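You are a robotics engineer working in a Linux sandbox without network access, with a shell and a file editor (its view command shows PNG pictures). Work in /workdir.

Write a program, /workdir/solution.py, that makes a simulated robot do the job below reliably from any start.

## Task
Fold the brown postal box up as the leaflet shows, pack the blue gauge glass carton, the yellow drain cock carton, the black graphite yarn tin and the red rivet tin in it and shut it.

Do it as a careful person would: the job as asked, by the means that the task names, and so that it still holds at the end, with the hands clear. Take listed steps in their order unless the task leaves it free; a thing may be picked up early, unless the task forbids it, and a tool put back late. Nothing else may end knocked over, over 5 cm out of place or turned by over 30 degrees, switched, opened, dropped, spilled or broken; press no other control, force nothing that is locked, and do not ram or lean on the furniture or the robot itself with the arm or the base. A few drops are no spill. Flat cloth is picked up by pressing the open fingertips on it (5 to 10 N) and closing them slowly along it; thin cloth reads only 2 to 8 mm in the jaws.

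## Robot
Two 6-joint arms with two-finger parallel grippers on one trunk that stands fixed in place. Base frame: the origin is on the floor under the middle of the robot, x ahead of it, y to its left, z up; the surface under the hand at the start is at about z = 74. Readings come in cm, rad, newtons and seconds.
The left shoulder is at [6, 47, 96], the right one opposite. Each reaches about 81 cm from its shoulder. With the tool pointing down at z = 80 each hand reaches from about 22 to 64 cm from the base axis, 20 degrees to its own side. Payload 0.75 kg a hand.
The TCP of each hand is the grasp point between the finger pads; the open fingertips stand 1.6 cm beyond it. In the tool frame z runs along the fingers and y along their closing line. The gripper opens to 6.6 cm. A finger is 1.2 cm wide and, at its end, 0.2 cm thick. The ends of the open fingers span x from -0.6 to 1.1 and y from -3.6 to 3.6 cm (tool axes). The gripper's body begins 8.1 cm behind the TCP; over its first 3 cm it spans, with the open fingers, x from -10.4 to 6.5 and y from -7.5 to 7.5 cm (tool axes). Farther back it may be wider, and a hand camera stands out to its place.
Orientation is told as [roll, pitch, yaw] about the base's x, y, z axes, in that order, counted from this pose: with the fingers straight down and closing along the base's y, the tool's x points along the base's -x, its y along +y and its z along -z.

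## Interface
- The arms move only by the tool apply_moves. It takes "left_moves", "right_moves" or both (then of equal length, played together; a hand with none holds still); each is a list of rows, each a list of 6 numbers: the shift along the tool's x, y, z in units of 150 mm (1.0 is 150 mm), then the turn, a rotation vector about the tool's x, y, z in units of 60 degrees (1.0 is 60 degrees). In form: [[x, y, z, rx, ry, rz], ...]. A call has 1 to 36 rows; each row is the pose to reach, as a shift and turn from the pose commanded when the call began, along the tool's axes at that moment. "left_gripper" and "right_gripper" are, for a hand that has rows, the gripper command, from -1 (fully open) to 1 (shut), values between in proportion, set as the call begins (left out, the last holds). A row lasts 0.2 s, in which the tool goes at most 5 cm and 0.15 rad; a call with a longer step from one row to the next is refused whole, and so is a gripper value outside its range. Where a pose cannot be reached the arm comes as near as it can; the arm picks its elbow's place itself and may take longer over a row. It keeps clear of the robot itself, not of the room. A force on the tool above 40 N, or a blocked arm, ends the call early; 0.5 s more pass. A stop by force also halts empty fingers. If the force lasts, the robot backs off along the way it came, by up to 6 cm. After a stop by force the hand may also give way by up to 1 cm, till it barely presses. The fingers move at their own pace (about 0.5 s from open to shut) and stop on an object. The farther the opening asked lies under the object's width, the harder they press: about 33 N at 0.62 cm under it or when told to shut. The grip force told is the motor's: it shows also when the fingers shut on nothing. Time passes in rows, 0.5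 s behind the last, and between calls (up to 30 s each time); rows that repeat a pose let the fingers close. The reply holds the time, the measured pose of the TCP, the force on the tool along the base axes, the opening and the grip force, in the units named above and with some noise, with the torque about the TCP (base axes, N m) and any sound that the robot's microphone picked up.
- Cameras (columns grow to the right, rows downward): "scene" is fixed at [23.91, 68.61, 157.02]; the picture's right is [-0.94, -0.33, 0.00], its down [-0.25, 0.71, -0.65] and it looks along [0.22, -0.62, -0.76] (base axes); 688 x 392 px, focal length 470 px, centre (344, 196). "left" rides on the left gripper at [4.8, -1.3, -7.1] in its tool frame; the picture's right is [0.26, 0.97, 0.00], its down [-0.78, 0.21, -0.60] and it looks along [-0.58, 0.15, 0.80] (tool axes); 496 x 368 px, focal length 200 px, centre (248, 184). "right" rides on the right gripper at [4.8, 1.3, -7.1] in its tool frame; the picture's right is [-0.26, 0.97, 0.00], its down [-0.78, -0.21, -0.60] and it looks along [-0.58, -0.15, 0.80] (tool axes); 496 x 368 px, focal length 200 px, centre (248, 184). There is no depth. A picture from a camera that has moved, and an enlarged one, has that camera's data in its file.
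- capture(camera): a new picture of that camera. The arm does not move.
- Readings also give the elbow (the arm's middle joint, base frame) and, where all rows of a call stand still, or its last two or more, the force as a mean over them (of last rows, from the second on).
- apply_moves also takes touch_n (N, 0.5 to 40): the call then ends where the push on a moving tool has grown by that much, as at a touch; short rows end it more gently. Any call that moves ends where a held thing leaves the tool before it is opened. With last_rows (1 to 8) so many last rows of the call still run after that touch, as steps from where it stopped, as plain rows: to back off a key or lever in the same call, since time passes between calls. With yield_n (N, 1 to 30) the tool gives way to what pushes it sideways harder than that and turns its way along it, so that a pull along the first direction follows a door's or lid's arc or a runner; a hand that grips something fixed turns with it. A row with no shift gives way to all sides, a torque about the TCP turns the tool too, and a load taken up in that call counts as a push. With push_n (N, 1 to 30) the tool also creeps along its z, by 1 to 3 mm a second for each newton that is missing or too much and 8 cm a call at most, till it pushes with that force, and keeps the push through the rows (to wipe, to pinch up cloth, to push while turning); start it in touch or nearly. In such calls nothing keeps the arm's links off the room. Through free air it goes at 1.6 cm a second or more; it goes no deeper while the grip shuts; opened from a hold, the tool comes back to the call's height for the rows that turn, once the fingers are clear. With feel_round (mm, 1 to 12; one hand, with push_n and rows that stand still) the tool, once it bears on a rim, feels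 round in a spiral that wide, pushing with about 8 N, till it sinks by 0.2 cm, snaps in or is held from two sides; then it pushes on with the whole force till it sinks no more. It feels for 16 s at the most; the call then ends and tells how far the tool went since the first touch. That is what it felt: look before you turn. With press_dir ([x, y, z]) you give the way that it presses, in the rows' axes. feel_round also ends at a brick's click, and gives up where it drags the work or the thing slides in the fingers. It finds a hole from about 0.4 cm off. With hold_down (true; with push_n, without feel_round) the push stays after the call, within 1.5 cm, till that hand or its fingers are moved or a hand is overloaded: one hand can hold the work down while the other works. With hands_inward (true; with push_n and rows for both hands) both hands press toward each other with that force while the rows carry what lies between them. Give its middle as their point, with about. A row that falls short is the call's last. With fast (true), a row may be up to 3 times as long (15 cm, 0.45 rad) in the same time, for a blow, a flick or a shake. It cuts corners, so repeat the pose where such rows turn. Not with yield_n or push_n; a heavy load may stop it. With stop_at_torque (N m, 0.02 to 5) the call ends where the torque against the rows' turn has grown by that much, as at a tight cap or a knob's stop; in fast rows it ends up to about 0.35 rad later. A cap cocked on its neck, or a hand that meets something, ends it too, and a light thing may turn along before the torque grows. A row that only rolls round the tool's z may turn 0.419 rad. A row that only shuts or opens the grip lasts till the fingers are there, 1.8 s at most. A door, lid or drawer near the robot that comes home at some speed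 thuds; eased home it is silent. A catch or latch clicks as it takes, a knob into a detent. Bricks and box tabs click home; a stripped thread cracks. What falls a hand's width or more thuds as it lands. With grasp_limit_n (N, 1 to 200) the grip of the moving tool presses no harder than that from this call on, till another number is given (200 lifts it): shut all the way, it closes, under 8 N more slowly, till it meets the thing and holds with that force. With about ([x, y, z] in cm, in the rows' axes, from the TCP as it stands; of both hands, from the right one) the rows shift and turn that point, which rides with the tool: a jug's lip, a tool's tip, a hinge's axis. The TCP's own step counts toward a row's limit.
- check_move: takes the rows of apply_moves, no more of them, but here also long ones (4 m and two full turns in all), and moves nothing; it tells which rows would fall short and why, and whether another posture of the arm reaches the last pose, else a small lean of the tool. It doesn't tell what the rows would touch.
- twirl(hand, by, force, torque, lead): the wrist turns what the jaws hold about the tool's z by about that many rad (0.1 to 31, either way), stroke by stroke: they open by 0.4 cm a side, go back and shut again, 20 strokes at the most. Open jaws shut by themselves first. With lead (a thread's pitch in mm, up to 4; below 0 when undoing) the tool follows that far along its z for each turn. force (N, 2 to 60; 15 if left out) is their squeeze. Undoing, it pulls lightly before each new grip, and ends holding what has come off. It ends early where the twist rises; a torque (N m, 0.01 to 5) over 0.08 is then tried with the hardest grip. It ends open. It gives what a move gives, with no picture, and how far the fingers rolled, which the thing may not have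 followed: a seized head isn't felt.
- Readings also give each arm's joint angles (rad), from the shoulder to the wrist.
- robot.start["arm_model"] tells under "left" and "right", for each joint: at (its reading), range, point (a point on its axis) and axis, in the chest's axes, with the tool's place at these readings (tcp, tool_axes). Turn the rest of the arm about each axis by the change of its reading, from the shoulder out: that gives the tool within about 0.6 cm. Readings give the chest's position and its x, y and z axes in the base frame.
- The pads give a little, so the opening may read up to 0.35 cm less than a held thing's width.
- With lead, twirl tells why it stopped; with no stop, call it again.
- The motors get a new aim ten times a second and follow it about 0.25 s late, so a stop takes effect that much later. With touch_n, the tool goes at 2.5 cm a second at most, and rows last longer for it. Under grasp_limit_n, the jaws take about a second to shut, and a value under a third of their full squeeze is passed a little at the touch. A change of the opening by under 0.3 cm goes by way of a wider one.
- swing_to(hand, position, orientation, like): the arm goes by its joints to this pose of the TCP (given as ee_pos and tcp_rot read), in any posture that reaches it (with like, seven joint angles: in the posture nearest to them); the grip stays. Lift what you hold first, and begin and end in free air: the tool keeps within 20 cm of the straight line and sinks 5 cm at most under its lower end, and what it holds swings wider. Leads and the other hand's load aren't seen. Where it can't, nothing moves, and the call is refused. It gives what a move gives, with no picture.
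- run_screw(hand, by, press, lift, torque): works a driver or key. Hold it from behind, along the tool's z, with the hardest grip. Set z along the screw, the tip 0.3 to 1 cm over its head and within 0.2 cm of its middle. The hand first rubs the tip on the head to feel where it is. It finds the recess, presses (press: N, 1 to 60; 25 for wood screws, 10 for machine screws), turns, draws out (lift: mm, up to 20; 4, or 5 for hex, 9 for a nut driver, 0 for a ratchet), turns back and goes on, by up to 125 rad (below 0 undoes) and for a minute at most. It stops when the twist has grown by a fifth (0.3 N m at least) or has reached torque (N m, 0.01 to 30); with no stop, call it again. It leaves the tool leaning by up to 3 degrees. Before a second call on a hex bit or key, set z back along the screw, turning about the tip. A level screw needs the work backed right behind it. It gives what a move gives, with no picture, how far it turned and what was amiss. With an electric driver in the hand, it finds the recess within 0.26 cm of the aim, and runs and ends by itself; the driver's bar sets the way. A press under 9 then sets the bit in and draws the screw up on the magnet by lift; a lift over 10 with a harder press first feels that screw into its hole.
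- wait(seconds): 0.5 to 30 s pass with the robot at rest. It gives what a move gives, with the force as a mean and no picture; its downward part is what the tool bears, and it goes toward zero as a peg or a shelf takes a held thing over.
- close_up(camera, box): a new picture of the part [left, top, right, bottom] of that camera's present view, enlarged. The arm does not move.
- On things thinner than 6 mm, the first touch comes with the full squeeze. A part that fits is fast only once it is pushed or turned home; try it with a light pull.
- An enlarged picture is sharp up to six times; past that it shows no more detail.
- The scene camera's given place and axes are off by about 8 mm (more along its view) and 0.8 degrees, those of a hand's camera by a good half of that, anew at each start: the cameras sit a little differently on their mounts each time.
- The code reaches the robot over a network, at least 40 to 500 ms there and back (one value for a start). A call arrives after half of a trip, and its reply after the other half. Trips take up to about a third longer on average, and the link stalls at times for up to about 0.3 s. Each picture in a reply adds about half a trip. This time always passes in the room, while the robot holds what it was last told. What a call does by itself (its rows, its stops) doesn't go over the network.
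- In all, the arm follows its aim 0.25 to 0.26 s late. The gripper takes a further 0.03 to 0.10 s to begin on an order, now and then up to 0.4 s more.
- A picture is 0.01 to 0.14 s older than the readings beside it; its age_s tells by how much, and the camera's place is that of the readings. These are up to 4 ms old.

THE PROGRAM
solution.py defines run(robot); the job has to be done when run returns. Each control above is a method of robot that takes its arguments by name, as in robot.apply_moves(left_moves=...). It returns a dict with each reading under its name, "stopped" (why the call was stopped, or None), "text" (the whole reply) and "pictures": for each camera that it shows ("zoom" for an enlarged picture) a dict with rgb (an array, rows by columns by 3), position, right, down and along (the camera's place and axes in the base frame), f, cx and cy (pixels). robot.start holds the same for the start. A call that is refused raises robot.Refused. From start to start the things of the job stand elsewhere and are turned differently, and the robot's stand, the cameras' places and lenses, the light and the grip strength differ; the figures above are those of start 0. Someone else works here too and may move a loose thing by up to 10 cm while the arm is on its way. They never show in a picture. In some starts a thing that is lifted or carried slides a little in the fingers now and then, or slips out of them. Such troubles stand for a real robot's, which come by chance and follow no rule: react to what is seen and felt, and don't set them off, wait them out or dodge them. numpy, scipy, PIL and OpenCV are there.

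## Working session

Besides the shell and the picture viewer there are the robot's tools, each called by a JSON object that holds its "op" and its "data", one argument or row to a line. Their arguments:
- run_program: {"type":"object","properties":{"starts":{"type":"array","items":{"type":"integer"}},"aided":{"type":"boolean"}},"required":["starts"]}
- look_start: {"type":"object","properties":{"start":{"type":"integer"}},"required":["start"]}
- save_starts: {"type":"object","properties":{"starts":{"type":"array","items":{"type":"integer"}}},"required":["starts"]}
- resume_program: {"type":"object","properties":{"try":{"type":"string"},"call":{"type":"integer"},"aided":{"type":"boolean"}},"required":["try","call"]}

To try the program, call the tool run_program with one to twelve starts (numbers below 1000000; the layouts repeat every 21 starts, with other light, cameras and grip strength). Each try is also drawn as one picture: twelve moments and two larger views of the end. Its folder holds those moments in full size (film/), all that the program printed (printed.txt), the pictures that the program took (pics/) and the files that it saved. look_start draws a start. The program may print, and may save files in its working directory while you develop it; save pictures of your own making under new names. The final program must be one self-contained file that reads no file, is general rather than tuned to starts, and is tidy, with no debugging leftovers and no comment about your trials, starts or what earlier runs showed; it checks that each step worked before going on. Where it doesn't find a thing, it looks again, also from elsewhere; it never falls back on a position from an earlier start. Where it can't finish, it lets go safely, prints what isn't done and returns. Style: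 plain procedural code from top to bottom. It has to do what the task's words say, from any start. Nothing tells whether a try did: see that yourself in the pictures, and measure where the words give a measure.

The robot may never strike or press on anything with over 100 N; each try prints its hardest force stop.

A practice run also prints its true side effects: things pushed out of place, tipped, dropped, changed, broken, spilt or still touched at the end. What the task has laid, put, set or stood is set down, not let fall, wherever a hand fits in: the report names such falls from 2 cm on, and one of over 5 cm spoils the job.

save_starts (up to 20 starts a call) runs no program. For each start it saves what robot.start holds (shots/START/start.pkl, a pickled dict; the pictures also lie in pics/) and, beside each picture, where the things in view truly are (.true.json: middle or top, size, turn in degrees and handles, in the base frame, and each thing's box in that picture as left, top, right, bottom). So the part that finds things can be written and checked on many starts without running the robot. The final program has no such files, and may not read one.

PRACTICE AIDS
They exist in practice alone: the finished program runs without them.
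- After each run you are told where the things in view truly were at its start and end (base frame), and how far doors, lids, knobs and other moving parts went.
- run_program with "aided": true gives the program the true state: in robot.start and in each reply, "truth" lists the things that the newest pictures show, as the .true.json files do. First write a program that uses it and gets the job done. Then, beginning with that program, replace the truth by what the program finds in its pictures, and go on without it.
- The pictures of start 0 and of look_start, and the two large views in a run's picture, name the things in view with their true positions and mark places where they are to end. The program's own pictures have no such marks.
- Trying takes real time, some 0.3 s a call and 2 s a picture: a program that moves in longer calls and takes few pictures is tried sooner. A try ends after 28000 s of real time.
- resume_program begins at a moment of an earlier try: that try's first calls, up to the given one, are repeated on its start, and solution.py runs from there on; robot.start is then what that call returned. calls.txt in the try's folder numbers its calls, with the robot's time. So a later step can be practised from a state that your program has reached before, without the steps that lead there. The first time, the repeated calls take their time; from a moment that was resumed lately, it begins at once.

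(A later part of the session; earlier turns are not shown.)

```bash
cd /workdir; cat dev/v3/d_steps.py
```

```text
# ---------------------------------------------------------------- finding the box

def begin(robot):
    start = robot.start
    state['scene place'] = start['pictures']['scene']['position']
    state.update(robot=robot, chest=np.array(start['chest position'], float),
                 arms={hand: {key: np.array(value, float) for key, value in start['arm_model'][hand].items()}
                       for hand in HANDS},
                 errors={camera: np.zeros(len(spread)) for camera, spread in ERROR_SPREAD.items()})
    note(start)
    for hand in HANDS:
        take_up(hand)


def view_from(hand, target, azimuth, lean, camera, distance):
    """Look at the target with the fingers leaning toward azimuth, or as near to that as the arm reaches."""
    toward = unit((target - SHOULDER[hand]) * [1, 1, 0])
    for share in np.arange(0, 1.01, 0.1):
        R = axes((1 - share) * leaning(level(azimuth), lean) + share * leaning(toward, 50), level(camera))
        pose = target - R @ (distance * unit([-0.35, 0, 1]) + [4.8, 0, -7.1]), R
        if posture_for(hand, [shifted(pose, 2 * toward)])[1] and pose[0][2] > BENCH + 12:
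            swing(hand, pose)
            note(state['robot'].wait(seconds=0.5))
            return [look(hand)]
    return []


def calibrate():
    """Find the flat blank and look at it from many sides, to learn how far arms and cameras are off."""
    for _ in range(3):
        park('left')
        park('right')
        state['scene'] = first = look('scene')
        box = refine(search_place(BOX, [first], 18, 60), [first])[0]
        views = [first]
        for way in ((-90, 48, 180, 32), (0, 35, 180, 32), (0, 35, 90, 32), (-90, 15, 90, 32),
                    (90, 30, 180, 30), (180, 15, 180, 34), (-90, 30, -110, 32), (0, 0, 180, 38)):
            views += view_from('left', box_point(box, 4, 0), *way)
        park('left')
        for way in ((90, 50, -90, 36), (90, 45, 180, 34), (60, 20, 180, 36), (90, 25, -20, 36),
                    (120, 25, -90, 36), (20, 40, -130, 34)):
            views += view_from('right', box_point(box, 2, -6), *way)
        park('right')
        views.append(look('scene'))
        if agreement(box, views[-1:])[0] > 0.8 * agreement(box, [first])[0]:
            box, counts = fit_errors(box, views)
            log('calibrated', angles(box), counts)  #DEV
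            good = [view['camera'] for view, count in zip(views, counts) if count > 20]
            if min(good.count(hand) for hand in HANDS) >= 4:
                return BOX.update(box)
    raise Failed('the blank was not found')


def box_surroundings():
    return np.vstack([edges_of(BOX, Z)[0] + 5 * way for way in (X, -X, Y, -Y)])


def locate(*flaps):
    """Look where the box is and how these flaps stand; if it is not where it should be, search wider."""
    _, U, V = box_axes(BOX)
    camera = V if BOX['yaw'] > 45 else -V
    views = view_from('left', box_point(BOX, 3, 0) + 4 * camera, 0, 0, np.degrees(np.arctan2(camera[1], camera[0])), 42)
    views.append(look_closely(box_surroundings()))
    for distance, degrees in ((3.75, 10), (15, 50)):
        box = fit_box(views, flaps, distance, degrees)
        good, bad = agreement(box, views)
        dev_located(box, views, flaps, f'{good:.0f}/{bad:.0f}')  #DEV
        if good > 40 and bad < 0.4 * good:
            return BOX.update(box)
        park('left')
        views.append(look('scene'))
        if opening('right') > 1.5 or state['right'][0][2] > BENCH + 15:
            views += view_from('right', box_point(BOX, 0, 0), 90, 40, -90, 45)
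            park('right')
    raise Failed('the box was not found')


def work(what, step, done, *flaps):
    """Do a step, and do it again till it runs through and the pictures show it done."""
    for _ in range(4):
        dev_checkpoint(what)  #DEV
        try:
            step()
            locate(*flaps)
            if done():
                return
        except (Failed, state['robot'].Refused) as trouble:
            print(f'Trying again to {what}: {trouble}')
            log('FAILED', trouble)  #DEV
            clear_hands()
            BOX['tilt'] = 0.0
            locate(*flaps)
    raise Failed(f'could not {what}')


def stands_at(place):
    return np.hypot(BOX['x'] - place['x'], BOX['y'] - place['y']) < 2.0 and abs(BOX['yaw'] - place['yaw']) < 7


# ---------------------------------------------------------------- sides and ears

FLAT_PLACE = {'x': 37.0, 'y': 31.0, 'yaw': 0.0}


def hold_pose(u):
    """The right hand's pose with its fingertips on the flat right side, and how far it has to lean."""
    tip = box_point(BOX, u, -12.8, CARD)
    way = unit((tip - SHOULDER['right']) * [1, 1, 0])
    lean = lean_for('right', tip, way, least=30)
    return tip_pose(tip, axes(leaning(way, lean), -way)), lean


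def hold_down(u):
    """The right hand presses the right side onto the bench, and goes on pressing."""
    pose = hold_pose(u)[0]
    park('left')
    swing('right', shifted(pose, 10 * Z))
    go('right', shifted(pose, 2 * Z), step=2, width=0, hold=1)
    go('right', shifted(state['right'], pose[0] - measured('right')[0]), step=1.0, hold=1)
    bear_down('right', 20, 7, hold_down=True)
    status('hold', ['right'])  #DEV
    locate('left side')
    if np.abs(in_box(fingertip('right')) - (u, -12.8)).max() > 2.2:
        raise Failed('the right hand has missed the right side')


def edge_pose(u, v, w, skew):
    """The left hand's pose, open and lying low, with its lower fingertip at this place by the left side."""
    _, U, V = box_axes(moved(BOX, (0, 0), skew))
    return tip_pose(box_point(BOX, u, v, w), axes(leaning(-V, 61), -U), 3.3)


def prising_place():
    """Where along the sides both arms have room to work, and how far askew the left hand has to come."""
    def awkwardness(choice):
        u, skew = choice
        p, R = edge_pose(u, 16.5, 0, skew)
        cramped = max(0, 25 - np.linalg.norm(p - 20 * R[:, 2] - SHOULDER['left'])) + max(0, 28 - p[0])
        bent_back = max(0, -12 - BOX['yaw'] - skew) / 4
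        return cramped + bent_back + max(0, hold_pose(u)[1] - 35) / 4 + abs(skew) / 10 + abs(u) / 20

    return min(((u, skew) for u in range(-5, 6) for skew in range(-30, 31, 5)), key=awkwardness)


def slide_to_edge(u, skew):
    """A fingertip of the left hand feels for the bench and glides just over it up to the blank's left edge.
    Pressed on the bench it would stick."""
    V, start = box_axes(BOX)[2], edge_pose(u, 17.0, 0.3, skew)
    swing('left', shifted(start, 8 * Z))
    go('left', shifted(start, 0.5 * Z), step=1.5, hold=1, width=6.6)
    for _ in range(3):
        move('left', shifted(start, -0.9 * Z), step=0.1, touch_n=3)
        height = fingertip('left', 3.3)[2]
        log(f"  touch {height - BENCH:.2f}")  #DEV
        if height < BENCH + 0.5:
            break
    s = ''  #DEV
    for v in steps(in_box(fingertip('left', 3.3))[1], 14.4, 0.4):
        tip, aim = fingertip('left', 3.3), state['left'][0] + state['left'][1] @ [0.25, 3.3, 1.6]
        sticking = in_box(tip)[1] > max(15.4, in_box(aim)[1] + 0.5)
        rise = 0.15 if sticking else np.clip(height + 0.02 - tip[2], -0.25, 0.1)
        s += f' {in_box(tip)[1]:.2f}/{tip[2] - height:.2f}{"!" * int(sticking)}'  #DEV
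        move('left', shifted(state['left'], rise * Z + (v - in_box(aim)[1]) * V), step=0.25)
    log('  glide' + s)  #DEV


def prise_up(u, skew):
    """With the right side held down, a fingertip pushes against the blank's left edge, lifts it by friction
    and buckles the left side, so that its edge stays off the bench."""
    _, U, V = box_axes(BOX)
    slide_to_edge(u, skew)
    push('left', -V, 7, 3)
    edge = fingertip('left', 3.3)
    status(f"poke v={in_box(edge)[1]:.2f} z={edge[2] - BENCH:.2f}", ['left'])  #DEV
    hinge, shift, aim = edge - 25.1 * V, measured('left')[0] - state['left'][0], state['aim']['left']
    touching = state['left'] = shifted(state['left'], shift)
    aim['command'] = shifted(aim['command'], shift)

    def lifted(angle, inward):
        tip = hinge + (25.1 - inward) * (cos(angle) * V + sin(angle) * Z)
        return shifted(swung(touching, edge, U, -min(angle, 10)), tip - edge)

    move('left', [lifted(angle, max(angle / 20, 0.31 * angle - 2.35)) for angle in range(1, 19)], hold=1)
    for inward in (4.0, 4.8, 5.6, 6.4):
        if np.linalg.norm(fingertip('left', 3.3) - hinge) > 24.0:
            move('left', lifted(18, inward), step=0.3, hold=1)
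            status('more', ['left'])  #DEV
    status(f"lifted {np.linalg.norm(fingertip('left', 3.3) - hinge):.1f}", ['left'])  #DEV
    move('left', [lifted(14, 0.5), lifted(9, -1.5), lifted(8, -3), lifted(14, -8)], step=2)


def pinch_pose(box, name, angle, lift, camera, depth=2.8):
    """The hand's pose with a flap between the jaws at this angle, the fingertips depth cm from its crease
    and the crease lift cm above its place."""
    point, out, normal, axis = crease(box, name)
    way = cos(angle) * out + sin(angle) * normal
    return tip_pose(point + lift * Z + depth * way, axes(-way, axis * np.sign(axis @ camera)))


def holds_card(hand):
    return 0.1 < opening(hand) < 1.3


def take(hand, grasp, what, then=(), width=3.2):
    """Come along the fingers to the grasp and pinch the card there."""
    near, far = (shifted(grasp, -distance * grasp[1][:, 2]) for distance in (4, 9))
    if not posture_for(hand, [far])[1]:
        far = shifted(near, 5 * Z + 2 * unit(SHOULDER[hand] - near[0]))
    swing(hand, far, [grasp, *then])
    go(hand, [near, grasp], step=1.3, width=width, hold=1)
    go(hand, grasp, width=0, hold=3)
    if not holds_card(hand):
        status('not taken', [hand])  #DEV
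        raise Failed(f'the {what} is not in the jaws')


def raised(box, tilt, angle, lift, u=0.0, skew=0.0):
    """The left hand's pose at the left side when the floor is tilted about its right crease."""
    _, U, V = box_axes(box)
    p, R = pinch_pose(moved(box, 20.3 * (cos(tilt) - 1) * V + u * U), 'left side', angle, 20.3 * sin(tilt) + lift, -U)
    return swung((p, R), p + R[:, 2], R[:, 1], -skew)


def ways_to(place):
    """The box at even steps on its way to this place."""
    count = int(abs(place['yaw'] - BOX['yaw']) / 15) + 2
    return [with_values(BOX, place, values) for values in np.linspace([BOX[key] for key in place], list(place.values()), count)]


def lift_left_side():
    """Prise the left side up, slip a finger under it, and draw the blank by it to where there is room."""
    u, skew = prising_place()
    log('  prising', u, skew)  #DEV
    if BOX['left side'] < 30:
        hold_down(u)
        for _ in range(3):
            if BOX['left side'] < 6:
                prise_up(u, skew)
                locate('left side')
        if BOX['left side'] < 6:
            raise Failed('the left side has not come up')
        slide_to_edge(u, skew)
        V = box_axes(BOX)[2]
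        path = [shifted(state['left'], up * Z - inward * V) for inward, up in ((0.8, 0.1), (1.8, 1.3), (2.5, 2.1))]
        go('left', path, step=0.6, hold=1)
        go('left', raised(BOX, 11, 29, 0.3, u, skew), step=0.5, hold=3, width=0)
        status('pinched', ['left'])  #DEV
        if not holds_card('left'):
            raise Failed('the left side is not in the jaws')
        let_go('right', 12)
        park('right')
    else:
        take('left', raised(BOX, 0, BOX['left side'], 0.3, u, skew), 'left side', width=4.0)
    boxes = ways_to(FLAT_PLACE)
    skews = np.linspace(skew, min(skew, 0), len(boxes))
    path = [raised(box, 0, 85, 0.4, u, skew) for box, skew in zip(boxes, skews)]
    BOX.update(FLAT_PLACE, **{'left side': 50.0})
    go('left', path + [raised(BOX, 0, 100, 0.3, u, skews[-1])], step=1.5, angle=0.09, hold=1)
    status('carried', ['left'])  #DEV
    go('left', raised(BOX, 0, 62, 0.3, u, skews[-1]), hold=1)
    release('left', 4.5)


def crease_right_side():
    """While the right hand holds the right side flat, the left one raises the blank by the other side."""
    hold_down(-5)
    bear_down('right', 12, 3, hold_down=True)
    start = BOX['left side']
    take('left', raised(BOX, 0, start, 0.3), 'left side', width=4.0)
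    BOX['right side'] = 26.0
    go('left', [raised(BOX, tilt, max(start, tilt + 10), -0.2) for tilt in (12, 25, 35, 45, 55, 65, 72)], step=2, hold=1)
    status('raised', HANDS)  #DEV
    go('left', [raised(BOX, tilt, 80, 0) for tilt in (55, 40, 25)], step=2.5)
    let_go('right', 16)
    park('right')
    go('left', raised(BOX, 0, 80, 0.8), step=1)


def fold_side(name):
    """Pinch a side, fold it over as far as the gripper's body allows, and let it spring back."""
    def pinch(angle):
        return shifted(pinch_pose(BOX, name, angle, 0.2, -X), -4 * box_axes(BOX)[1] * (name == 'right side'))

    if BOX['right side'] < 14:
        crease_right_side()
        name, start = 'left side', 80
    else:
        start = max(40, BOX[name])
        take('left', pinch(start), name, [pinch(90), pinch(147)], 4.0)
    BOX[name] = 75.0
    go('left', [pinch(angle) for angle in steps(start, 147, 7)], hold=3)
    status(name, ['left'])  #DEV
    go('left', [pinch(angle) for angle in steps(147, 98, 7)], hold=1)
    release('left', 4.5, 8)


def ear_pose(name, angle, side=None):
    """The hand's pose with an ear between the jaws, the fingers coming down along its crease."""
    point, flat, normal, axis = crease({**BOX, PANELS[name][0]: side} if side else BOX, name)
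    up, way = axis * np.sign(axis[2]), cos(angle) * flat + sin(angle) * normal
    return tip_pose(point + 3.6 * way + 0.9 * up, axes(-up, way))


def fold_ear(name, strokes):
    """Roll an ear about its crease. That leans outward meanwhile, so the bench keeps the box from turning along."""
    path = [ear_pose(name, angle, 72) for angle in steps(BOX[name], 160, 6.5)]
    take('left', ear_pose(name, BOX[name]), name, path)
    BOX[name] = 80.0 + 4 * strokes
    go('left', path, hold=5)
    for _ in range(strokes - 1):
        go('left', [ear_pose(name, angle, 72) for angle in np.r_[steps(160, 95, 6.5), steps(95, 160, 6.5)]], hold=5)
    status(name, ['left'])  #DEV
    go('left', [ear_pose(name, 135, 74), ear_pose(name, 112, 82)], hold=1)
    release('left', 4.5)


# ---------------------------------------------------------------- the front wall

TURNED_PLACE = {'x': 40.0, 'y': 27.0, 'yaw': 90.0}


def left_hold(box, angle, lift=0.0):
    """The left hand's pose with the left side between the jaws, its body slanting toward the box's back."""
    U = box_axes(box)[1]
    point, out, normal, _ = crease(box, 'left side')
    up = cos(angle) * out + sin(angle) * normal
    return tip_pose(point + 3 * U + 1.8 * up + lift * Z, axes(-cos(22) * up - sin(22) * U, -U))


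def carry_box(place):
    """The left hand takes the box by its left side and slides it to this place."""
    angle = BOX['left side']
    path = [left_hold(box, angle + 4, 0.3) for box in ways_to(place)]
    take('left', left_hold(BOX, angle), 'left side', path)
    BOX.update(place)
    go('left', path + [left_hold(BOX, angle + 4)], step=1.3, angle=0.07, hold=1)
    status('carried', ['left'])  #DEV


def turn_box():
    carry_box(TURNED_PLACE)
    release('left', 2.5)


def tip_forward():
    """Tip the box forward by an ear: the bench bends the front wall up."""
    name, V = 'left front ear', box_axes(BOX)[2]
    grasp = shifted(ear_pose(name, 88, 86), -0.1 * Z)
    path = [swung(grasp, crease(BOX, 'front wall')[0] + 0.2 * Z, V, -angle) for angle in np.linspace(0, 46, 7)]
    take('left', shifted(ear_pose(name, BOX[name]), -0.4 * Z), name, path)
    BOX['front wall'] = 19.0
    go('left', path, step=2.5, angle=0.09, hold=2)
    status('tipped', ['left'])  #DEV
    go('left', path[-2::-1], step=2.5, hold=1)
    release('left', 2.5)


def pusher(tip, lean, width=0.0, slant=0):
    """The right hand's pose with the back of its far fingertip at tip, leaning as little as it can."""
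    _, U, V = box_axes(BOX)
    lean = lean_for('right', tip - width / 2 * U + 21.6 * sin(slant) * V, U, least=lean, reach=57.2)
    R = axes(leaning(U, lean) * cos(slant) - sin(slant) * V, V)
    return tip_pose(tip, R, np.sign(R[:, 1] @ U) * (width / 2 + 0.2))


def at(u, w):
    """The place where the right hand works on the front wall."""
    return box_point(BOX, u, 5.5, w)


def hold_box(angles):
    """The left hand presses the box onto the bench. Look where that, with its flaps at these angles, stands."""
    bear_down('left', 14, 5, hold_down=True)
    status('held', HANDS)  #DEV
    views = [look('left'), look_closely(box_surroundings())]
    box = refine(search_place({**BOX, **angles}, views, 3, 7.5), views)[0]
    dev_located(box, views, (), 0)  #DEV
    BOX.update({key: box[key] for key in ('x', 'y', 'yaw')})


def raise_front_wall():
    """A finger of the right hand lifts the front wall, and the left hand draws the box up against it."""
    carry_box({'x': 41.0, 'y': 24.0, 'yaw': 90.0})
    swing('right', pusher(at(-18.9, 10), 12), [pusher(at(-8, 4), 14)])
    go('right', pusher(at(-18.9, 4), 12), step=1.5, width=0, hold=1)
    trim('right')
    go('right', [pusher(at(u, w), 12) for u, w in ((-18.9, 1.7), (-17.7, 1.7))], step=0.6, hold=1)
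    go('right', [pusher(at(u, w), 12) for u, w in ((-17.0, 2.6), (-16.0, 4.1), (-14.7, 5.8))], step=0.6, hold=1)
    status('up', HANDS)  #DEV
    go('right', pusher(at(-14.0, 6.6), 12, 5.8), width=5.8, step=1.5, hold=2)
    BOX['y'] -= 9
    go('left', left_hold(BOX, 78), step=0.8, other=pusher(at(-9.0, 7.5), 10, 5.8), hold=1)
    status('dragged', HANDS)  #DEV
    BOX['x'] -= 3.5
    go('left', left_hold(BOX, 92), angle=0.06, other=pusher(at(-8.6, 7.8), 10, 5.8), hold=1)
    hold_box({'left side': 91.0, 'front wall': 78.0, 'wall top': 8.0, 'inner wall': 7.0})


def roll_inner_wall():
    """The far finger rolls the inner wall over the ears, and both fingers come down astride the front wall."""
    def on_inner_wall(angles, far):
        return on_panel(with_values(BOX, ('front wall', 'wall top', 'inner wall'), angles), 'inner wall', -13.14 - far, 5.5, -CARD / 2)

    trim('right')
    go('right', [pusher(on_inner_wall(angles, 3.6), 10, 5.8) for angles in ((88, 15, 10), (90, 30, 20))], step=0.6, hold=1)
    status('bent', HANDS)  #DEV
    go('right', [pusher(on_inner_wall(angles, 3.5), 14, 5.8) for angles in ((90, 44, 34), (90, 54, 42))], step=0.6, hold=1)
    status('over', HANDS)  #DEV
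    for u, w, lean, width, slant in ((-3.6, 4.0, 12, 4.9, 0), (-4.1, 3.3, 6, 4.3, 4), (-3.9, 2.4, 0, 4.6, 12),
                                     (-4.6, 1.2, 0, 4.0, 12)):
        shove('right', pusher(at(u, w), lean, width, slant), width=width, step=0.6, hold=1)
        status(f'down {w}', HANDS)  #DEV


def squeeze_front_wall():
    """The jaws squeeze both walls together while the left hand tips the box, so that they press low on
    the inner wall. Then they drag it down till its tabs click into the floor."""
    _, U, V = box_axes(BOX)

    def astride(tilt, u, w, **options):
        tip = on_panel({**BOX, 'tilt': tilt * 0.7}, 'base', u, 5.5, w)
        held = swung(left_hold(BOX, 91, 0.4), box_point(BOX, -7.8, 0), V, -tilt)
        shove('right', pusher(tip, 0, 0, 12), width=0, step=0.6, hold=4, other=swung(held, held[0], V, tilt / 2), **options)
        status(f'astride {u} {tilt}', HANDS)  #DEV

    state['heard'] = ''
    for _ in range(4):
        shove('right', pusher(at(-7.0, 0.9), 0, 0, 12), width=0, hold=4)
        status('squeezed', HANDS)  #DEV
        if fingertip('right')[2] < BENCH + 2.3:
            astride(12, -7.0, 0.3, grasp_limit_n=13)
            astride(25, -7.1, 0.0)
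            astride(25, -7.3, 0.3, grasp_limit_n=200)
            astride(12, -7.2, 0.8)
            if opening('right') < 1.1:
                break
        shove('right', pusher(at(-5.0, 1.0), 0, 3.4, 12), width=3.4, hold=3, other=left_hold(BOX, 91))
        status('reopened', HANDS)  #DEV
    else:
        raise Failed('the inner wall does not go down')
    for squeeze in (15, 13, 11):
        if 'click' not in state['heard']:
            push('right', unit(-Z - 0.35 * U), 12, 6, width=0, grasp_limit_n=squeeze)
            status('seated', HANDS)  #DEV
    move('right', state['right'], width=2.5, hold=3, grasp_limit_n=200)
    let_go('right', 10)
    move('left', left_hold(BOX, 90), hold=1)


WALL_FOLDED = {'front wall': 90.0, 'wall top': 80.0, 'inner wall': 100.0, 'left side': 89.0, 'right side': 89.0,
               'left front ear': 90.0, 'right front ear': 90.0}


def press_wall_top(hand, v):
    """Press the inner wall right down into its slots."""
    U, tip = box_axes(BOX)[1], box_point(BOX, -6.85, v, 5.2)
    pose = tip_pose(tip, axes(leaning(U, lean_for(hand, tip, U) if hand == 'right' else -6), -U))
    swing(hand, shifted(pose, 7 * Z))
    go(hand, shifted(pose, 1.5 * Z), step=1.5, width=0, hold=1)
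    trim(hand)
    go(hand, shifted(pose, 0.2 * Z), hold=1)
    bear_down(hand, 20, 9)
    status('pressed', [hand])  #DEV
    let_go(hand, 12)


def fold_front_wall():
    raise_front_wall()
    roll_inner_wall()
    squeeze_front_wall()
    hold_box(WALL_FOLDED)
    for _ in range(3):
        press_wall_top('right', 5.5)
        if 'click' in state['heard']:
            break
        take('right', pusher(at(-7.2, 1.4), 0, 0, 12), 'front wall', width=3.0)
        status('pinched', ['right'])  #DEV
        release('right', 3.0)
    BOX.update(WALL_FOLDED)
    release('left', 2.2)
    park('right')


# ---------------------------------------------------------------- back wall, wings and tuck flap

PACKING_PLACE = {'x': 38.5, 'y': 15.5, 'yaw': 90.0}


def front_grasp(box):
    """The right hand's pose with the finished front wall between its jaws."""
    _, V, up = panel_frames(box)['base'][0].T
    return tip_pose(on_panel(box, 'base', -7.33, 4, 1.6), axes(-cos(12) * up - sin(12) * V, V))


def hold_front_wall():
    """The right hand holds the box by its front wall, tipped forward a little, as its reach demands."""
    if BOX['tilt'] == 0 or not holds_card('right'):
        tilt = max(12, lean_for('right', box_point(BOX, -7.33, 8.5, 1.6), box_axes(BOX)[1]) + 2)
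        take('right', front_grasp({**BOX, 'tilt': tilt}), 'front wall', width=4.5)
        BOX.update(PACKING_PLACE, tilt=11.0)
        go('right', front_grasp({**BOX, 'tilt': 12}), step=1, hold=1)


def raise_back_wall():
    """The right hand tips the box forward, so that the left gets under the lid and pushes the back wall up."""
    hold_front_wall()
    _, U, V = box_axes(BOX)

    def behind(radius, angle, tilt, lean=60):
        tip = on_panel({**BOX, 'tilt': tilt, 'back wall': angle, 'lid': 0}, 'lid', 7.66 + radius, 3, -0.3)
        return tip_pose(tip, axes(leaning(-U, lean), V))

    go('right', front_grasp({**BOX, 'tilt': 20}), hold=1)
    under = behind(17, -15, 20)
    swing('left', shifted(under, 11 * U + 20 * Z), [under, behind(7, 95, 12, 50)])
    go('left', [shifted(under, 11 * U + 3 * Z), shifted(under, 8 * U), under], step=3, width=0)
    BOX['back wall'] = 39.0
    go('left', [behind(17, angle, 20) for angle in (0, 15, 30, 40)], step=2.5)
    go('left', behind(13, 62, 12), step=2, other=front_grasp({**BOX, 'tilt': 12}))
    status('rising', HANDS)  #DEV
    go('left', [behind(radius, angle, 12, 55) for radius, angle in ((10, 74), (7.5, 86), (6.5, 100))], step=1.2, hold=2)
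    status('upright', HANDS)  #DEV
    path = [behind(radius, angle, 12) for radius, angle in ((12, 70), (17, 50), (21, 35), (28, 30))]
    go('left', path + [shifted(path[-1], 10 * Z)], step=2.5)


def wing_pose(name, angle):
    """The hand's pose with a wing's front end between the jaws, the fingers slanting from along its crease."""
    point, flat, normal, _ = crease(BOX, name)
    ahead, way = panel_frames(BOX)['lid'][0][:, 0], cos(angle) * flat + sin(angle) * normal
    slant = np.interp(angle, [20, 100], [0, 25])
    return point + 3.5 * ahead + 2.8 * way, axes(-cos(slant) * ahead - sin(slant) * way, way)


def fold_wing(name):
    hold_front_wall()
    path = [wing_pose(name, angle) for angle in steps(BOX[name], 165, 7)]
    take('left', wing_pose(name, BOX[name]), name, path, 6.0)
    BOX.update({name: 87.0, 'tuck flap': -4.0})
    go('left', path, hold=3)
    go('left', [wing_pose(name, angle) for angle in np.r_[steps(165, 100, 7), steps(100, 165, 7)]], hold=3)
    status(name, HANDS)  #DEV
    go('left', [wing_pose(name, angle) for angle in steps(165, 92, 7)], hold=1)
    release('left', 3.5, 8)


def fold_tuck_flap():
    """Pinch the tuck flap and fold it over, lowering the lid meanwhile to keep clear of the right hand."""
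    hold_front_wall()
    V, start = box_axes(BOX)[2], BOX['tuck flap']

    def pinch(angle, level_till):
        back_wall = np.interp(angle, [level_till, 122], [BOX['back wall'], 24])
        return pinch_pose({**BOX, 'back wall': back_wall, 'lid': -4}, 'tuck flap', angle, 0, V, 1.8)

    path = [pinch(angle, 50) for angle in steps(start, 122, 7)]
    take('left', pinch_pose(BOX, 'tuck flap', start, 0, V, 1.8), 'tuck flap', path, 6.0)
    BOX['tuck flap'] = 64.0
    go('left', path, hold=3)
    status('tuck', HANDS)  #DEV
    go('left', [pinch(angle, 85) for angle in steps(122, 85, 7)], hold=1)
    release('left', 5)
    move('right', front_grasp({**BOX, 'tilt': 7}), hold=1)
    release('right', 3, 12)
    park('right')
    BOX.update({'tilt': 0.0, 'back wall': 34.0})


def fold_box():
    sides = 'left side', 'right side'
    work('lift the left side', lift_left_side, lambda: BOX['left side'] > 35 and stands_at(FLAT_PLACE), 'left side')
    for name in sides:
        work(f'fold the {name}', lambda: fold_side(name), lambda: BOX[name] > 66, *sides)
    for name, strokes in (('left front ear', 1), ('right front ear', 1), ('left back ear', 3), ('right back ear', 3)):
        work(f'fold the {name}', lambda: fold_ear(name, strokes), lambda: BOX[name] > 60, name, *sides)
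    work('turn the box', turn_box, lambda: stands_at(TURNED_PLACE), *sides)
    work('crease the front wall', tip_forward, lambda: BOX['front wall'] > 12, 'front wall', *sides)
    work('fold the front wall', fold_front_wall, lambda: BOX['front wall'] > 80 and 'click' in state['heard'], 'front wall', *sides)
    work('raise the back wall', raise_back_wall, lambda: BOX['back wall'] > 26, 'back wall')
    for name in ('left lid wing', 'right lid wing'):
        work(f'fold the {name}', lambda: fold_wing(name), lambda: BOX[name] > 65, 'back wall', name, 'tuck flap')
    work('fold the tuck flap', fold_tuck_flap, lambda: BOX['tuck flap'] > 45, 'back wall', 'tuck flap')
    work('press the front wall home', lambda: press_wall_top('left', 0), lambda: BOX['front wall'] > 80, 'front wall', 'back wall')
```

```bash
cd /workdir; cat dev/v3/c_vision.py
```

```text
# ---------------------------------------------------------------- seeing

def view_of(camera, picture):
    """A picture with its maps of what looks like card and what like the bench. The board has the card's
    colour, so on its half of the bench that colour is no evidence of the box."""
    red, green, blue = cv2.split(np.asarray(picture['rgb'], np.float32))
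    warm = (red - green) / (red + green + 30)
    yellow = (green - blue) / (green + blue + 30)
    view = {'camera': camera, 'f': picture['f'], 'centre': np.array([picture['cx'], picture['cy']]),
            'read': (np.array(picture['position']), np.column_stack([picture[k] for k in ('right', 'down', 'along')])),
            'angles': joints(camera) if camera in HANDS else None, 'rgb': picture['rgb'], 'red': red,
            'card': ramp(warm, 0.02, 0.07) * ramp(warm, 0.27, 0.22) * ramp(red, 35, 55) * ramp(yellow, 0, 0.03),
            'bench': ramp(warm, -0.02, -0.07)}
    view = placed(view, state['errors'][camera])
    rows, columns = np.indices(red.shape)
    rays = np.dstack([columns - picture['cx'], rows - picture['cy'], np.full(red.shape, picture['f'])]) @ view['axes'].T
    beside_board = (view['eye'][1] - BOARD_EDGE) * -rays[..., 2] > (view['eye'][2] - BOARD) * -rays[..., 1]
    return {**view, 'evidence': np.float32(view['card'] * beside_board - view['bench'])}


def ramp(values, zero, one):
    return np.clip((values - zero) / (one - zero), 0, 1)


def placed(view, errors):
    """The view with its camera where these errors put it."""
    eye, C = view['read']
    eye, C = eye + C @ errors[:3], C @ rotation(errors[3:6])
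    if len(errors) > 6:
        Q, t = arm_error(view['camera'], view['angles'], errors)
        eye, C = Q @ eye + t, Q @ C
    return {**view, 'eye': eye, 'axes': C}


def look(camera):
    reply = state['robot'].capture(camera=camera)
    dev_look(camera, reply)  #DEV
    return view_of(camera, reply['pictures'][camera])


def look_closely(points):
    """An enlarged picture of these points from the scene camera."""
    view = placed(state['scene'], state['errors']['scene'])
    pixels, size = project(view, points), 2 * view['centre']
    corners = np.r_[np.clip(pixels.min(axis=0), 0, size - 60), np.clip(pixels.max(axis=0), 60, size)]
    reply = state['robot'].close_up(camera='scene', box=corners.astype(int).tolist())
    dev_look('scene', reply)  #DEV
    return view_of('scene', reply['pictures']['zoom'])


def project(view, points):
    seen = (points - view['eye']) @ view['axes']
    return view['centre'] + view['f'] * seen[..., :2] / np.maximum(seen[..., 2:], 1.0)


def sample(image, pixels):
    pixels = np.clip(pixels - 0.5, -5, 3000).astype(np.float32)
    values = cv2.remap(image, pixels[..., 0], pixels[..., 1], cv2.INTER_LINEAR)
    return values.reshape(pixels.shape[:-1])


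def edge_samples():
    """Points along the panels' outlines: the panel's number, the point and the way out of the panel;
    and a map of the flat blank that holds the panels' numbers."""
    samples, chart = [], np.full((700, 1100), -1, np.int16)
    for number, (_, _, _, corners) in enumerate(PANELS.values()):
        corners = np.array(corners, np.float32)
        cv2.fillPoly(chart, [np.round(corners * 20 + (400, 350)).astype(np.int32)], number)
        sense = np.sign(cv2.contourArea(corners, True))
        for a, b in zip(corners, np.roll(corners, -1, axis=0)):
            length = np.linalg.norm(b - a)
            way = (b - a) / length
            samples += [[number, *(a + way * d), 0, sense * way[1], -sense * way[0], 0]
                        for d in np.arange(0.4, length - 0.35, 0.8)]
    samples = np.array(samples)
    return samples[:, 0].astype(int), samples[:, 1:4], samples[:, 4:], chart


EDGE_PANEL, EDGE_POINT, EDGE_WAY, CHART = edge_samples()


def first_hit(frames, eye, points):
    """How far along the ray from the eye to each point (1 is the point) the box is met first."""
    nearest = np.full(len(points), np.inf)
    for number, (R, t) in enumerate(frames.values()):
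        start, ways = (eye - t) @ R, (points - eye) @ R
        share = -start[2] / (ways[:, 2] + 1e-9)
        cell = np.clip((start[:2] + share[:, None] * ways[:, :2]) * 20 + (400.5, 350.5), 0, (1099, 699)).astype(int)
        hit = (CHART[cell[:, 1], cell[:, 0]] == number) & (share > 0)
        nearest[hit] = np.minimum(nearest[hit], share[hit])
    return nearest


def edges_of(box, eye):
    """The edge samples on the panels' faces toward the eye, their ways out, and the faces' normals."""
    frames = panel_frames(box)
    R, t = (np.array(part)[EDGE_PANEL] for part in zip(*frames.values()))
    points = np.einsum('nij,nj->ni', R, EDGE_POINT) + t
    normals = R[:, :, 2] * np.sign(np.sum((eye - points) * R[:, :, 2], axis=1))[:, None]
    return points + normals * CARD / 2, np.einsum('nij,nj->ni', R, EDGE_WAY), normals, frames


def silhouette(box, view):
    """The edge samples that have card on one side and none on the other: their numbers, pixels,
    ways out in the picture, and the width of the dark cut edge there."""
    points, ways, normals, frames = edges_of(box, view['eye'])
    along = np.cross(normals, ways)
    sight = points - view['eye']
    out = np.cross(along, sight)
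    out *= (np.sign(np.sum(out * ways, axis=1)) / np.linalg.norm(out, axis=1))[:, None]
    keep = sight @ view['axes'][:, 2] > 4
    keep &= np.sum(out * ways, axis=1) > 0.25
    for distance in (0.35, 0.8):
        keep &= np.isinf(first_hit(frames, view['eye'], points + distance * out))
    pixels = project(view, points)
    tangent = project(view, points + 0.1 * along) - pixels
    across = tangent[:, ::-1] * (1, -1) / (np.linalg.norm(tangent, axis=1, keepdims=True) + 1e-9)
    across *= np.sign(np.sum(across * (project(view, points + 0.1 * out) - pixels), axis=1))[:, None]
    cut = np.maximum(0, np.sum(across * (project(view, points - CARD * normals) - pixels), axis=1))
    return np.flatnonzero(keep), pixels[keep], across[keep], cut[keep]


def match_edges(box, view, reach):
    """Search across the box's outline for the step from card to bench: sample numbers, pixels, ways across."""
    numbers, pixels, across, cut = silhouette(box, view)
    if len(numbers) == 0:
        return numbers, pixels, across
    offsets, way = np.arange(-reach, reach + 0.1, 0.5), across[:, None]
    lines = pixels[:, None] + offsets[:, None] * way
    drop = sample(view['red'], lines - way) - sample(view['red'], lines + way)
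    score = sample(view['card'], lines - 2 * way) * sample(view['bench'], lines + (2.5 + cut[:, None, None]) * way)
    score *= np.maximum(drop, 0) * (1 - 0.3 * (offsets / reach) ** 2)
    near = np.abs(offsets - offsets[score.argmax(axis=1), None]) <= 1.5
    weights = np.maximum(drop, 1e-3) ** 4 * near
    found = score.max(axis=1) > 6
    pixels = pixels + (weights @ offsets / weights.sum(axis=1))[:, None] * across
    return numbers[found], pixels[found], across[found]


def edge_misses(box, view, matches):
    numbers, pixels, across = matches
    return np.sum((project(view, edges_of(box, view['eye'])[0][numbers]) - pixels) * across, axis=1)


def fit(misses, start, spread, scale=1.0, prior=None, rounds=4):
    """Robust least squares: misses (pixels) to zero, the unknowns near prior by about their spread."""
    x, prior = np.array(start, float), start if prior is None else prior
    for _ in range(rounds):
        r = misses(x)
        J = np.column_stack([(misses(x + change) - r) * 1e3 for change in np.diag(spread) * 1e-3])
        weights = 1 / (1 + (r / scale) ** 2) / scale ** 2 / 2
        x -= spread * np.linalg.solve(J.T @ (J * weights[:, None]) + np.eye(len(x)),
                                      J.T @ (weights * r) + (x - prior) / spread)
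    return x


def with_values(box, names, values):
    return {**box, **dict(zip(names, map(float, values)))}


def search_place(box, views, distance, degrees):
    """The place within this distance and turn at which the box's outline fits the views best."""
    shifts = np.arange(-distance, distance + 0.01, 0.75)
    shifts = np.stack(np.meshgrid(shifts, shifts, [0.0]), axis=-1).reshape(-1, 1, 3)
    best = (-1, box)
    for yaw in box['yaw'] + np.arange(-degrees, degrees + 0.01, 2.5):
        turned, score = {**box, 'yaw': yaw}, np.zeros(len(shifts))
        for view in views:
            numbers = silhouette(turned, view)[0][::2]
            if len(numbers):
                points, ways = (part[numbers] for part in edges_of(turned, view['eye'])[:2])
                score += np.sum(sample(view['card'], project(view, points - 0.7 * ways + shifts))
                                * sample(view['bench'], project(view, points + 0.9 * ways + shifts)), axis=1)
        if score.max() > best[0]:
            best = score.max(), moved(turned, shifts[score.argmax(), 0])
    return best[1]


def refine(box, views, flaps=(), reaches=(1.5, 0.7, 0.4)):
    """Fit the box's place, and the angles of these flaps, to the edges in the views.
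    Returns the box and the number of edge points that agree."""
    names = ['x', 'y', 'yaw', *flaps]
    first, spread = np.array([box[name] for name in names]), np.array([2.0, 2.0, 5.0] + [12.0] * len(flaps))
    for reach in reaches:
        pixels = [max(3, reach * view['f'] / np.linalg.norm(box_point(box, 0, 0) - view['eye'])) for view in views]
        matches = [match_edges(box, view, size) for view, size in zip(views, pixels)]

        def misses(values):
            guess = with_values(box, names, values)
            return np.concatenate([edge_misses(guess, view, match) for view, match in zip(views, matches)])

        values = fit(misses, [box[name] for name in names], spread, 2.5 * reach, first, rounds=3)
        box = with_values(box, names, values)
    return box, int(np.sum(np.abs(misses(values)) < 1.5))


def agreement(box, views):
    """How many points of the box's outline the views bear out, and how many they speak against."""
    good = bad = 0.0
    for view in views:
        _, pixels, across, cut = silhouette(box, view)
        if len(pixels):
            gap = 0.45 * view['f'] / np.linalg.norm(box_point(box, 0, 0) - view['eye']) * across
            inside, outside = (pixels - gap)[None], (pixels + gap + cut[:, None] * across)[None]
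            good += np.sum(sample(view['card'], inside) * sample(view['bench'], outside))
            bad += np.sum(sample(view['bench'], inside) + np.maximum(sample(view['evidence'], outside), 0))
    return good, bad


def covered(box, views):
    """How many square cm of card the box covers in the views, less what it covers of bare bench."""
    outlines = [np.array([R @ [u, v, w] + t for u, v in PANELS[name][3]])
                for name, (R, t) in panel_frames(box).items() for w in (-CARD / 2, CARD / 2)]
    total = 0.0
    for view in views:
        mask = np.zeros(view['card'].shape, np.uint8)
        for outline in outlines:
            cv2.fillPoly(mask, [np.int32(np.clip(project(view, outline) - 0.5, -3000, 3000) * 8)], 1, shift=3)
        size = np.linalg.norm(box_point(box, 0, 0) - view['eye']) / view['f']
        total += cv2.mean(view['evidence'], mask)[0] * cv2.countNonZero(mask) * size ** 2
    return total


def search_flaps(box, views, flaps):
    """Each flap at the angle that fits the views best; where they tell little it stays as expected."""
    if 'lid' in flaps:
        guesses = [with_values(box, ('back wall', 'lid', 'tuck flap'), angles) for angles in LID_STANDS]
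        box = max(guesses, key=lambda guess: covered(guess, views))
    for name in flaps:
        for fine in (False, True):
            angles = box[name] + np.arange(-4, 5, 2) if fine else np.r_[BOX[name], -18:103:8]
            scores = [covered({**box, name: angle}, views) - 0.45 * min(abs(angle - BOX[name]), 20) for angle in angles]
            box = {**box, name: float(angles[np.argmax(scores)])}
    return box


def fit_box(views, flaps, distance, degrees):
    """The box's place, within this distance and turn, and the angles of these flaps."""
    box = search_flaps(search_place(BOX, views, distance, degrees), views, flaps)
    box = search_flaps(refine(box, views, flaps)[0], views, flaps)
    return refine(box, views, reaches=(0.5,))[0]


def align_view(box, view):
    """Match a picture of an uncalibrated camera to the flat blank."""
    shifts = np.arange(-50, 51, 2.5)
    shifts = np.stack(np.meshgrid(shifts, shifts), axis=-1).reshape(-1, 1, 2)
    best = (-1, np.zeros(6))
    for roll in np.radians([-7, -3.5, 0, 3.5, 7]):
        _, pixels, across, _ = silhouette(box, placed(view, np.array([0, 0, 0, 0, 0, roll])))
        score = np.sum(sample(view['card'], pixels - 3 * across + shifts)
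                       * sample(view['bench'], pixels + 4 * across + shifts), axis=1)
        if score.max() > best[0]:
            right, down = shifts[score.argmax(), 0] / view['f'] / 1.2
            best = score.max(), np.array([0, 0, 0, down, -right, roll])
    errors = best[1]
    for reach in (14, 8, 4, 3):
        matches = match_edges(box, placed(view, errors), reach)
        errors = fit(lambda x: edge_misses(box, placed(view, x), matches), errors,
                     np.array([1.5, 1.5, 1.5, 0.06, 0.06, 0.06]), reach / 4, np.zeros(6))
    return matches


def fit_errors(box, views):
    """Find the errors of cameras and arms, and the flat blank's place, from these views of it.
    Returns the box and, for each view, how many edge points agree."""
    cameras = sorted({view['camera'] for view in views})
    ends = np.cumsum([3] + [len(ERROR_SPREAD[camera]) for camera in cameras])
    spread = np.concatenate([[3, 3, 4]] + [ERROR_SPREAD[camera] for camera in cameras])

    def unpack(x):
        errors = dict(zip(cameras, np.split(x, ends)[1:]))
        return with_values(box, ('x', 'y', 'yaw'), x), errors, [placed(view, errors[view['camera']]) for view in views]

    def misses(x):
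        guess, _, seen = unpack(x)
        return [edge_misses(guess, view, match) for view, match in zip(seen, matches)]

    matches = [align_view(box, view) for view in views]
    x = first = np.r_[box['x'], box['y'], box['yaw'], np.zeros(ends[-1] - 3)]
    for scale in (12, 3, 1):
        x = fit(lambda x: np.concatenate(misses(x)), x, spread, scale, first, rounds=2)
        if scale < 12:
            guess, errors, seen = unpack(x)
            matches = [match_edges(guess, view, 4) for view in seen]
    state['errors'].update(errors)
    return guess, [int(np.sum(np.abs(part) < 1.2)) for part in misses(x)]


def from_above(view, image, middle, half, yaw=0.0):
    """The square of the level plane about middle, as this picture shows it, at ten pixels to the cm."""
    ticks = np.arange(-half * 10, half * 10 + 1) / 10
    return sample(image, project(view, middle + ticks[None, :, None] * level(yaw) + ticks[:, None, None] * level(yaw + 90)))


def item_maps(view, name):
    """Maps of what has the item's colour, also where glare pales it, and of what is white like its print."""
    red, green, blue = cv2.split(cv2.GaussianBlur(np.asarray(view['rgb'], np.float32), (0, 0), 0.7))
    warm, yellow = (red - green) / (red + green + 30), (green - blue) / (green + blue + 30)
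    light = green / np.average(green, weights=view['bench'] + 1e-4)
    plain = ramp(yellow, 0.045, 0.015)
    colours = {'blue': ramp(yellow, -0.07, -0.13) * ramp(warm, 0.02, -0.04),
               'yellow': ramp(yellow, 0.17, 0.26) * ramp(warm, -0.03, 0) * ramp(warm, 0.22, 0.16),
               'red': np.maximum(ramp(warm, 0.18, 0.3), plain * ramp(warm, 0.09, 0.15)),
               'black': plain * ramp(yellow, -0.14, -0.1) * ramp(abs(warm - 0.005), 0.08, 0.05) * ramp(light, 1.9, 1.5)}
    return colours[name.split()[0]], plain * ramp(light, 0.7, 0.95)


def item_bands(name, yaw):
    """Masks for the item's top at ten pixels to the cm: its inside, its rim, and a band round it."""
    length, width = ITEMS[name][:2]
    y, x = np.mgrid[-48:49, -48:49] / 10
    u, v = x * cos(yaw) + y * sin(yaw), y * cos(yaw) - x * sin(yaw)
    beyond = np.hypot(u, v) - width / 2 if length == width else np.maximum(abs(u) - length / 2, abs(v) - width / 2)
    bands = beyond < -0.45, (beyond >= -0.45) & (beyond < 0), (beyond >= 0) & (beyond < 0.7)
    return [np.float32(band / band.sum()) for band in bands]


def match_item(name, view, near, distance):
    """Search about near, a point on the surface that the item stands on: how well the best place fits
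    (up to 1), that place, and the item's turn."""
    colour, white = (from_above(view, image, near + 1.8 * Z, distance + 5) for image in item_maps(view, name))
    whole = cv2.morphologyEx(np.maximum(colour, white), cv2.MORPH_CLOSE, np.ones((4, 4), np.uint8))
    best = (0, near, 90.0)
    for yaw in range(0, 180, 5) if 'carton' in name else [90]:
        inside, rim, outside = item_bands(name, yaw)
        score = cv2.filter2D(whole, -1, (inside + rim) / 2 - outside) - 0.5 * (1 - cv2.filter2D(colour, -1, rim))
        score -= 0.3 * ramp(cv2.filter2D(white, -1, inside), 0.06, 0)
        _, top, _, (column, row) = cv2.minMaxLoc(score[50:-50, 50:-50])
        if top > best[0]:
            best = top, near + (column / 10 - distance, row / 10 - distance, 0), float(yaw)
    return best
```

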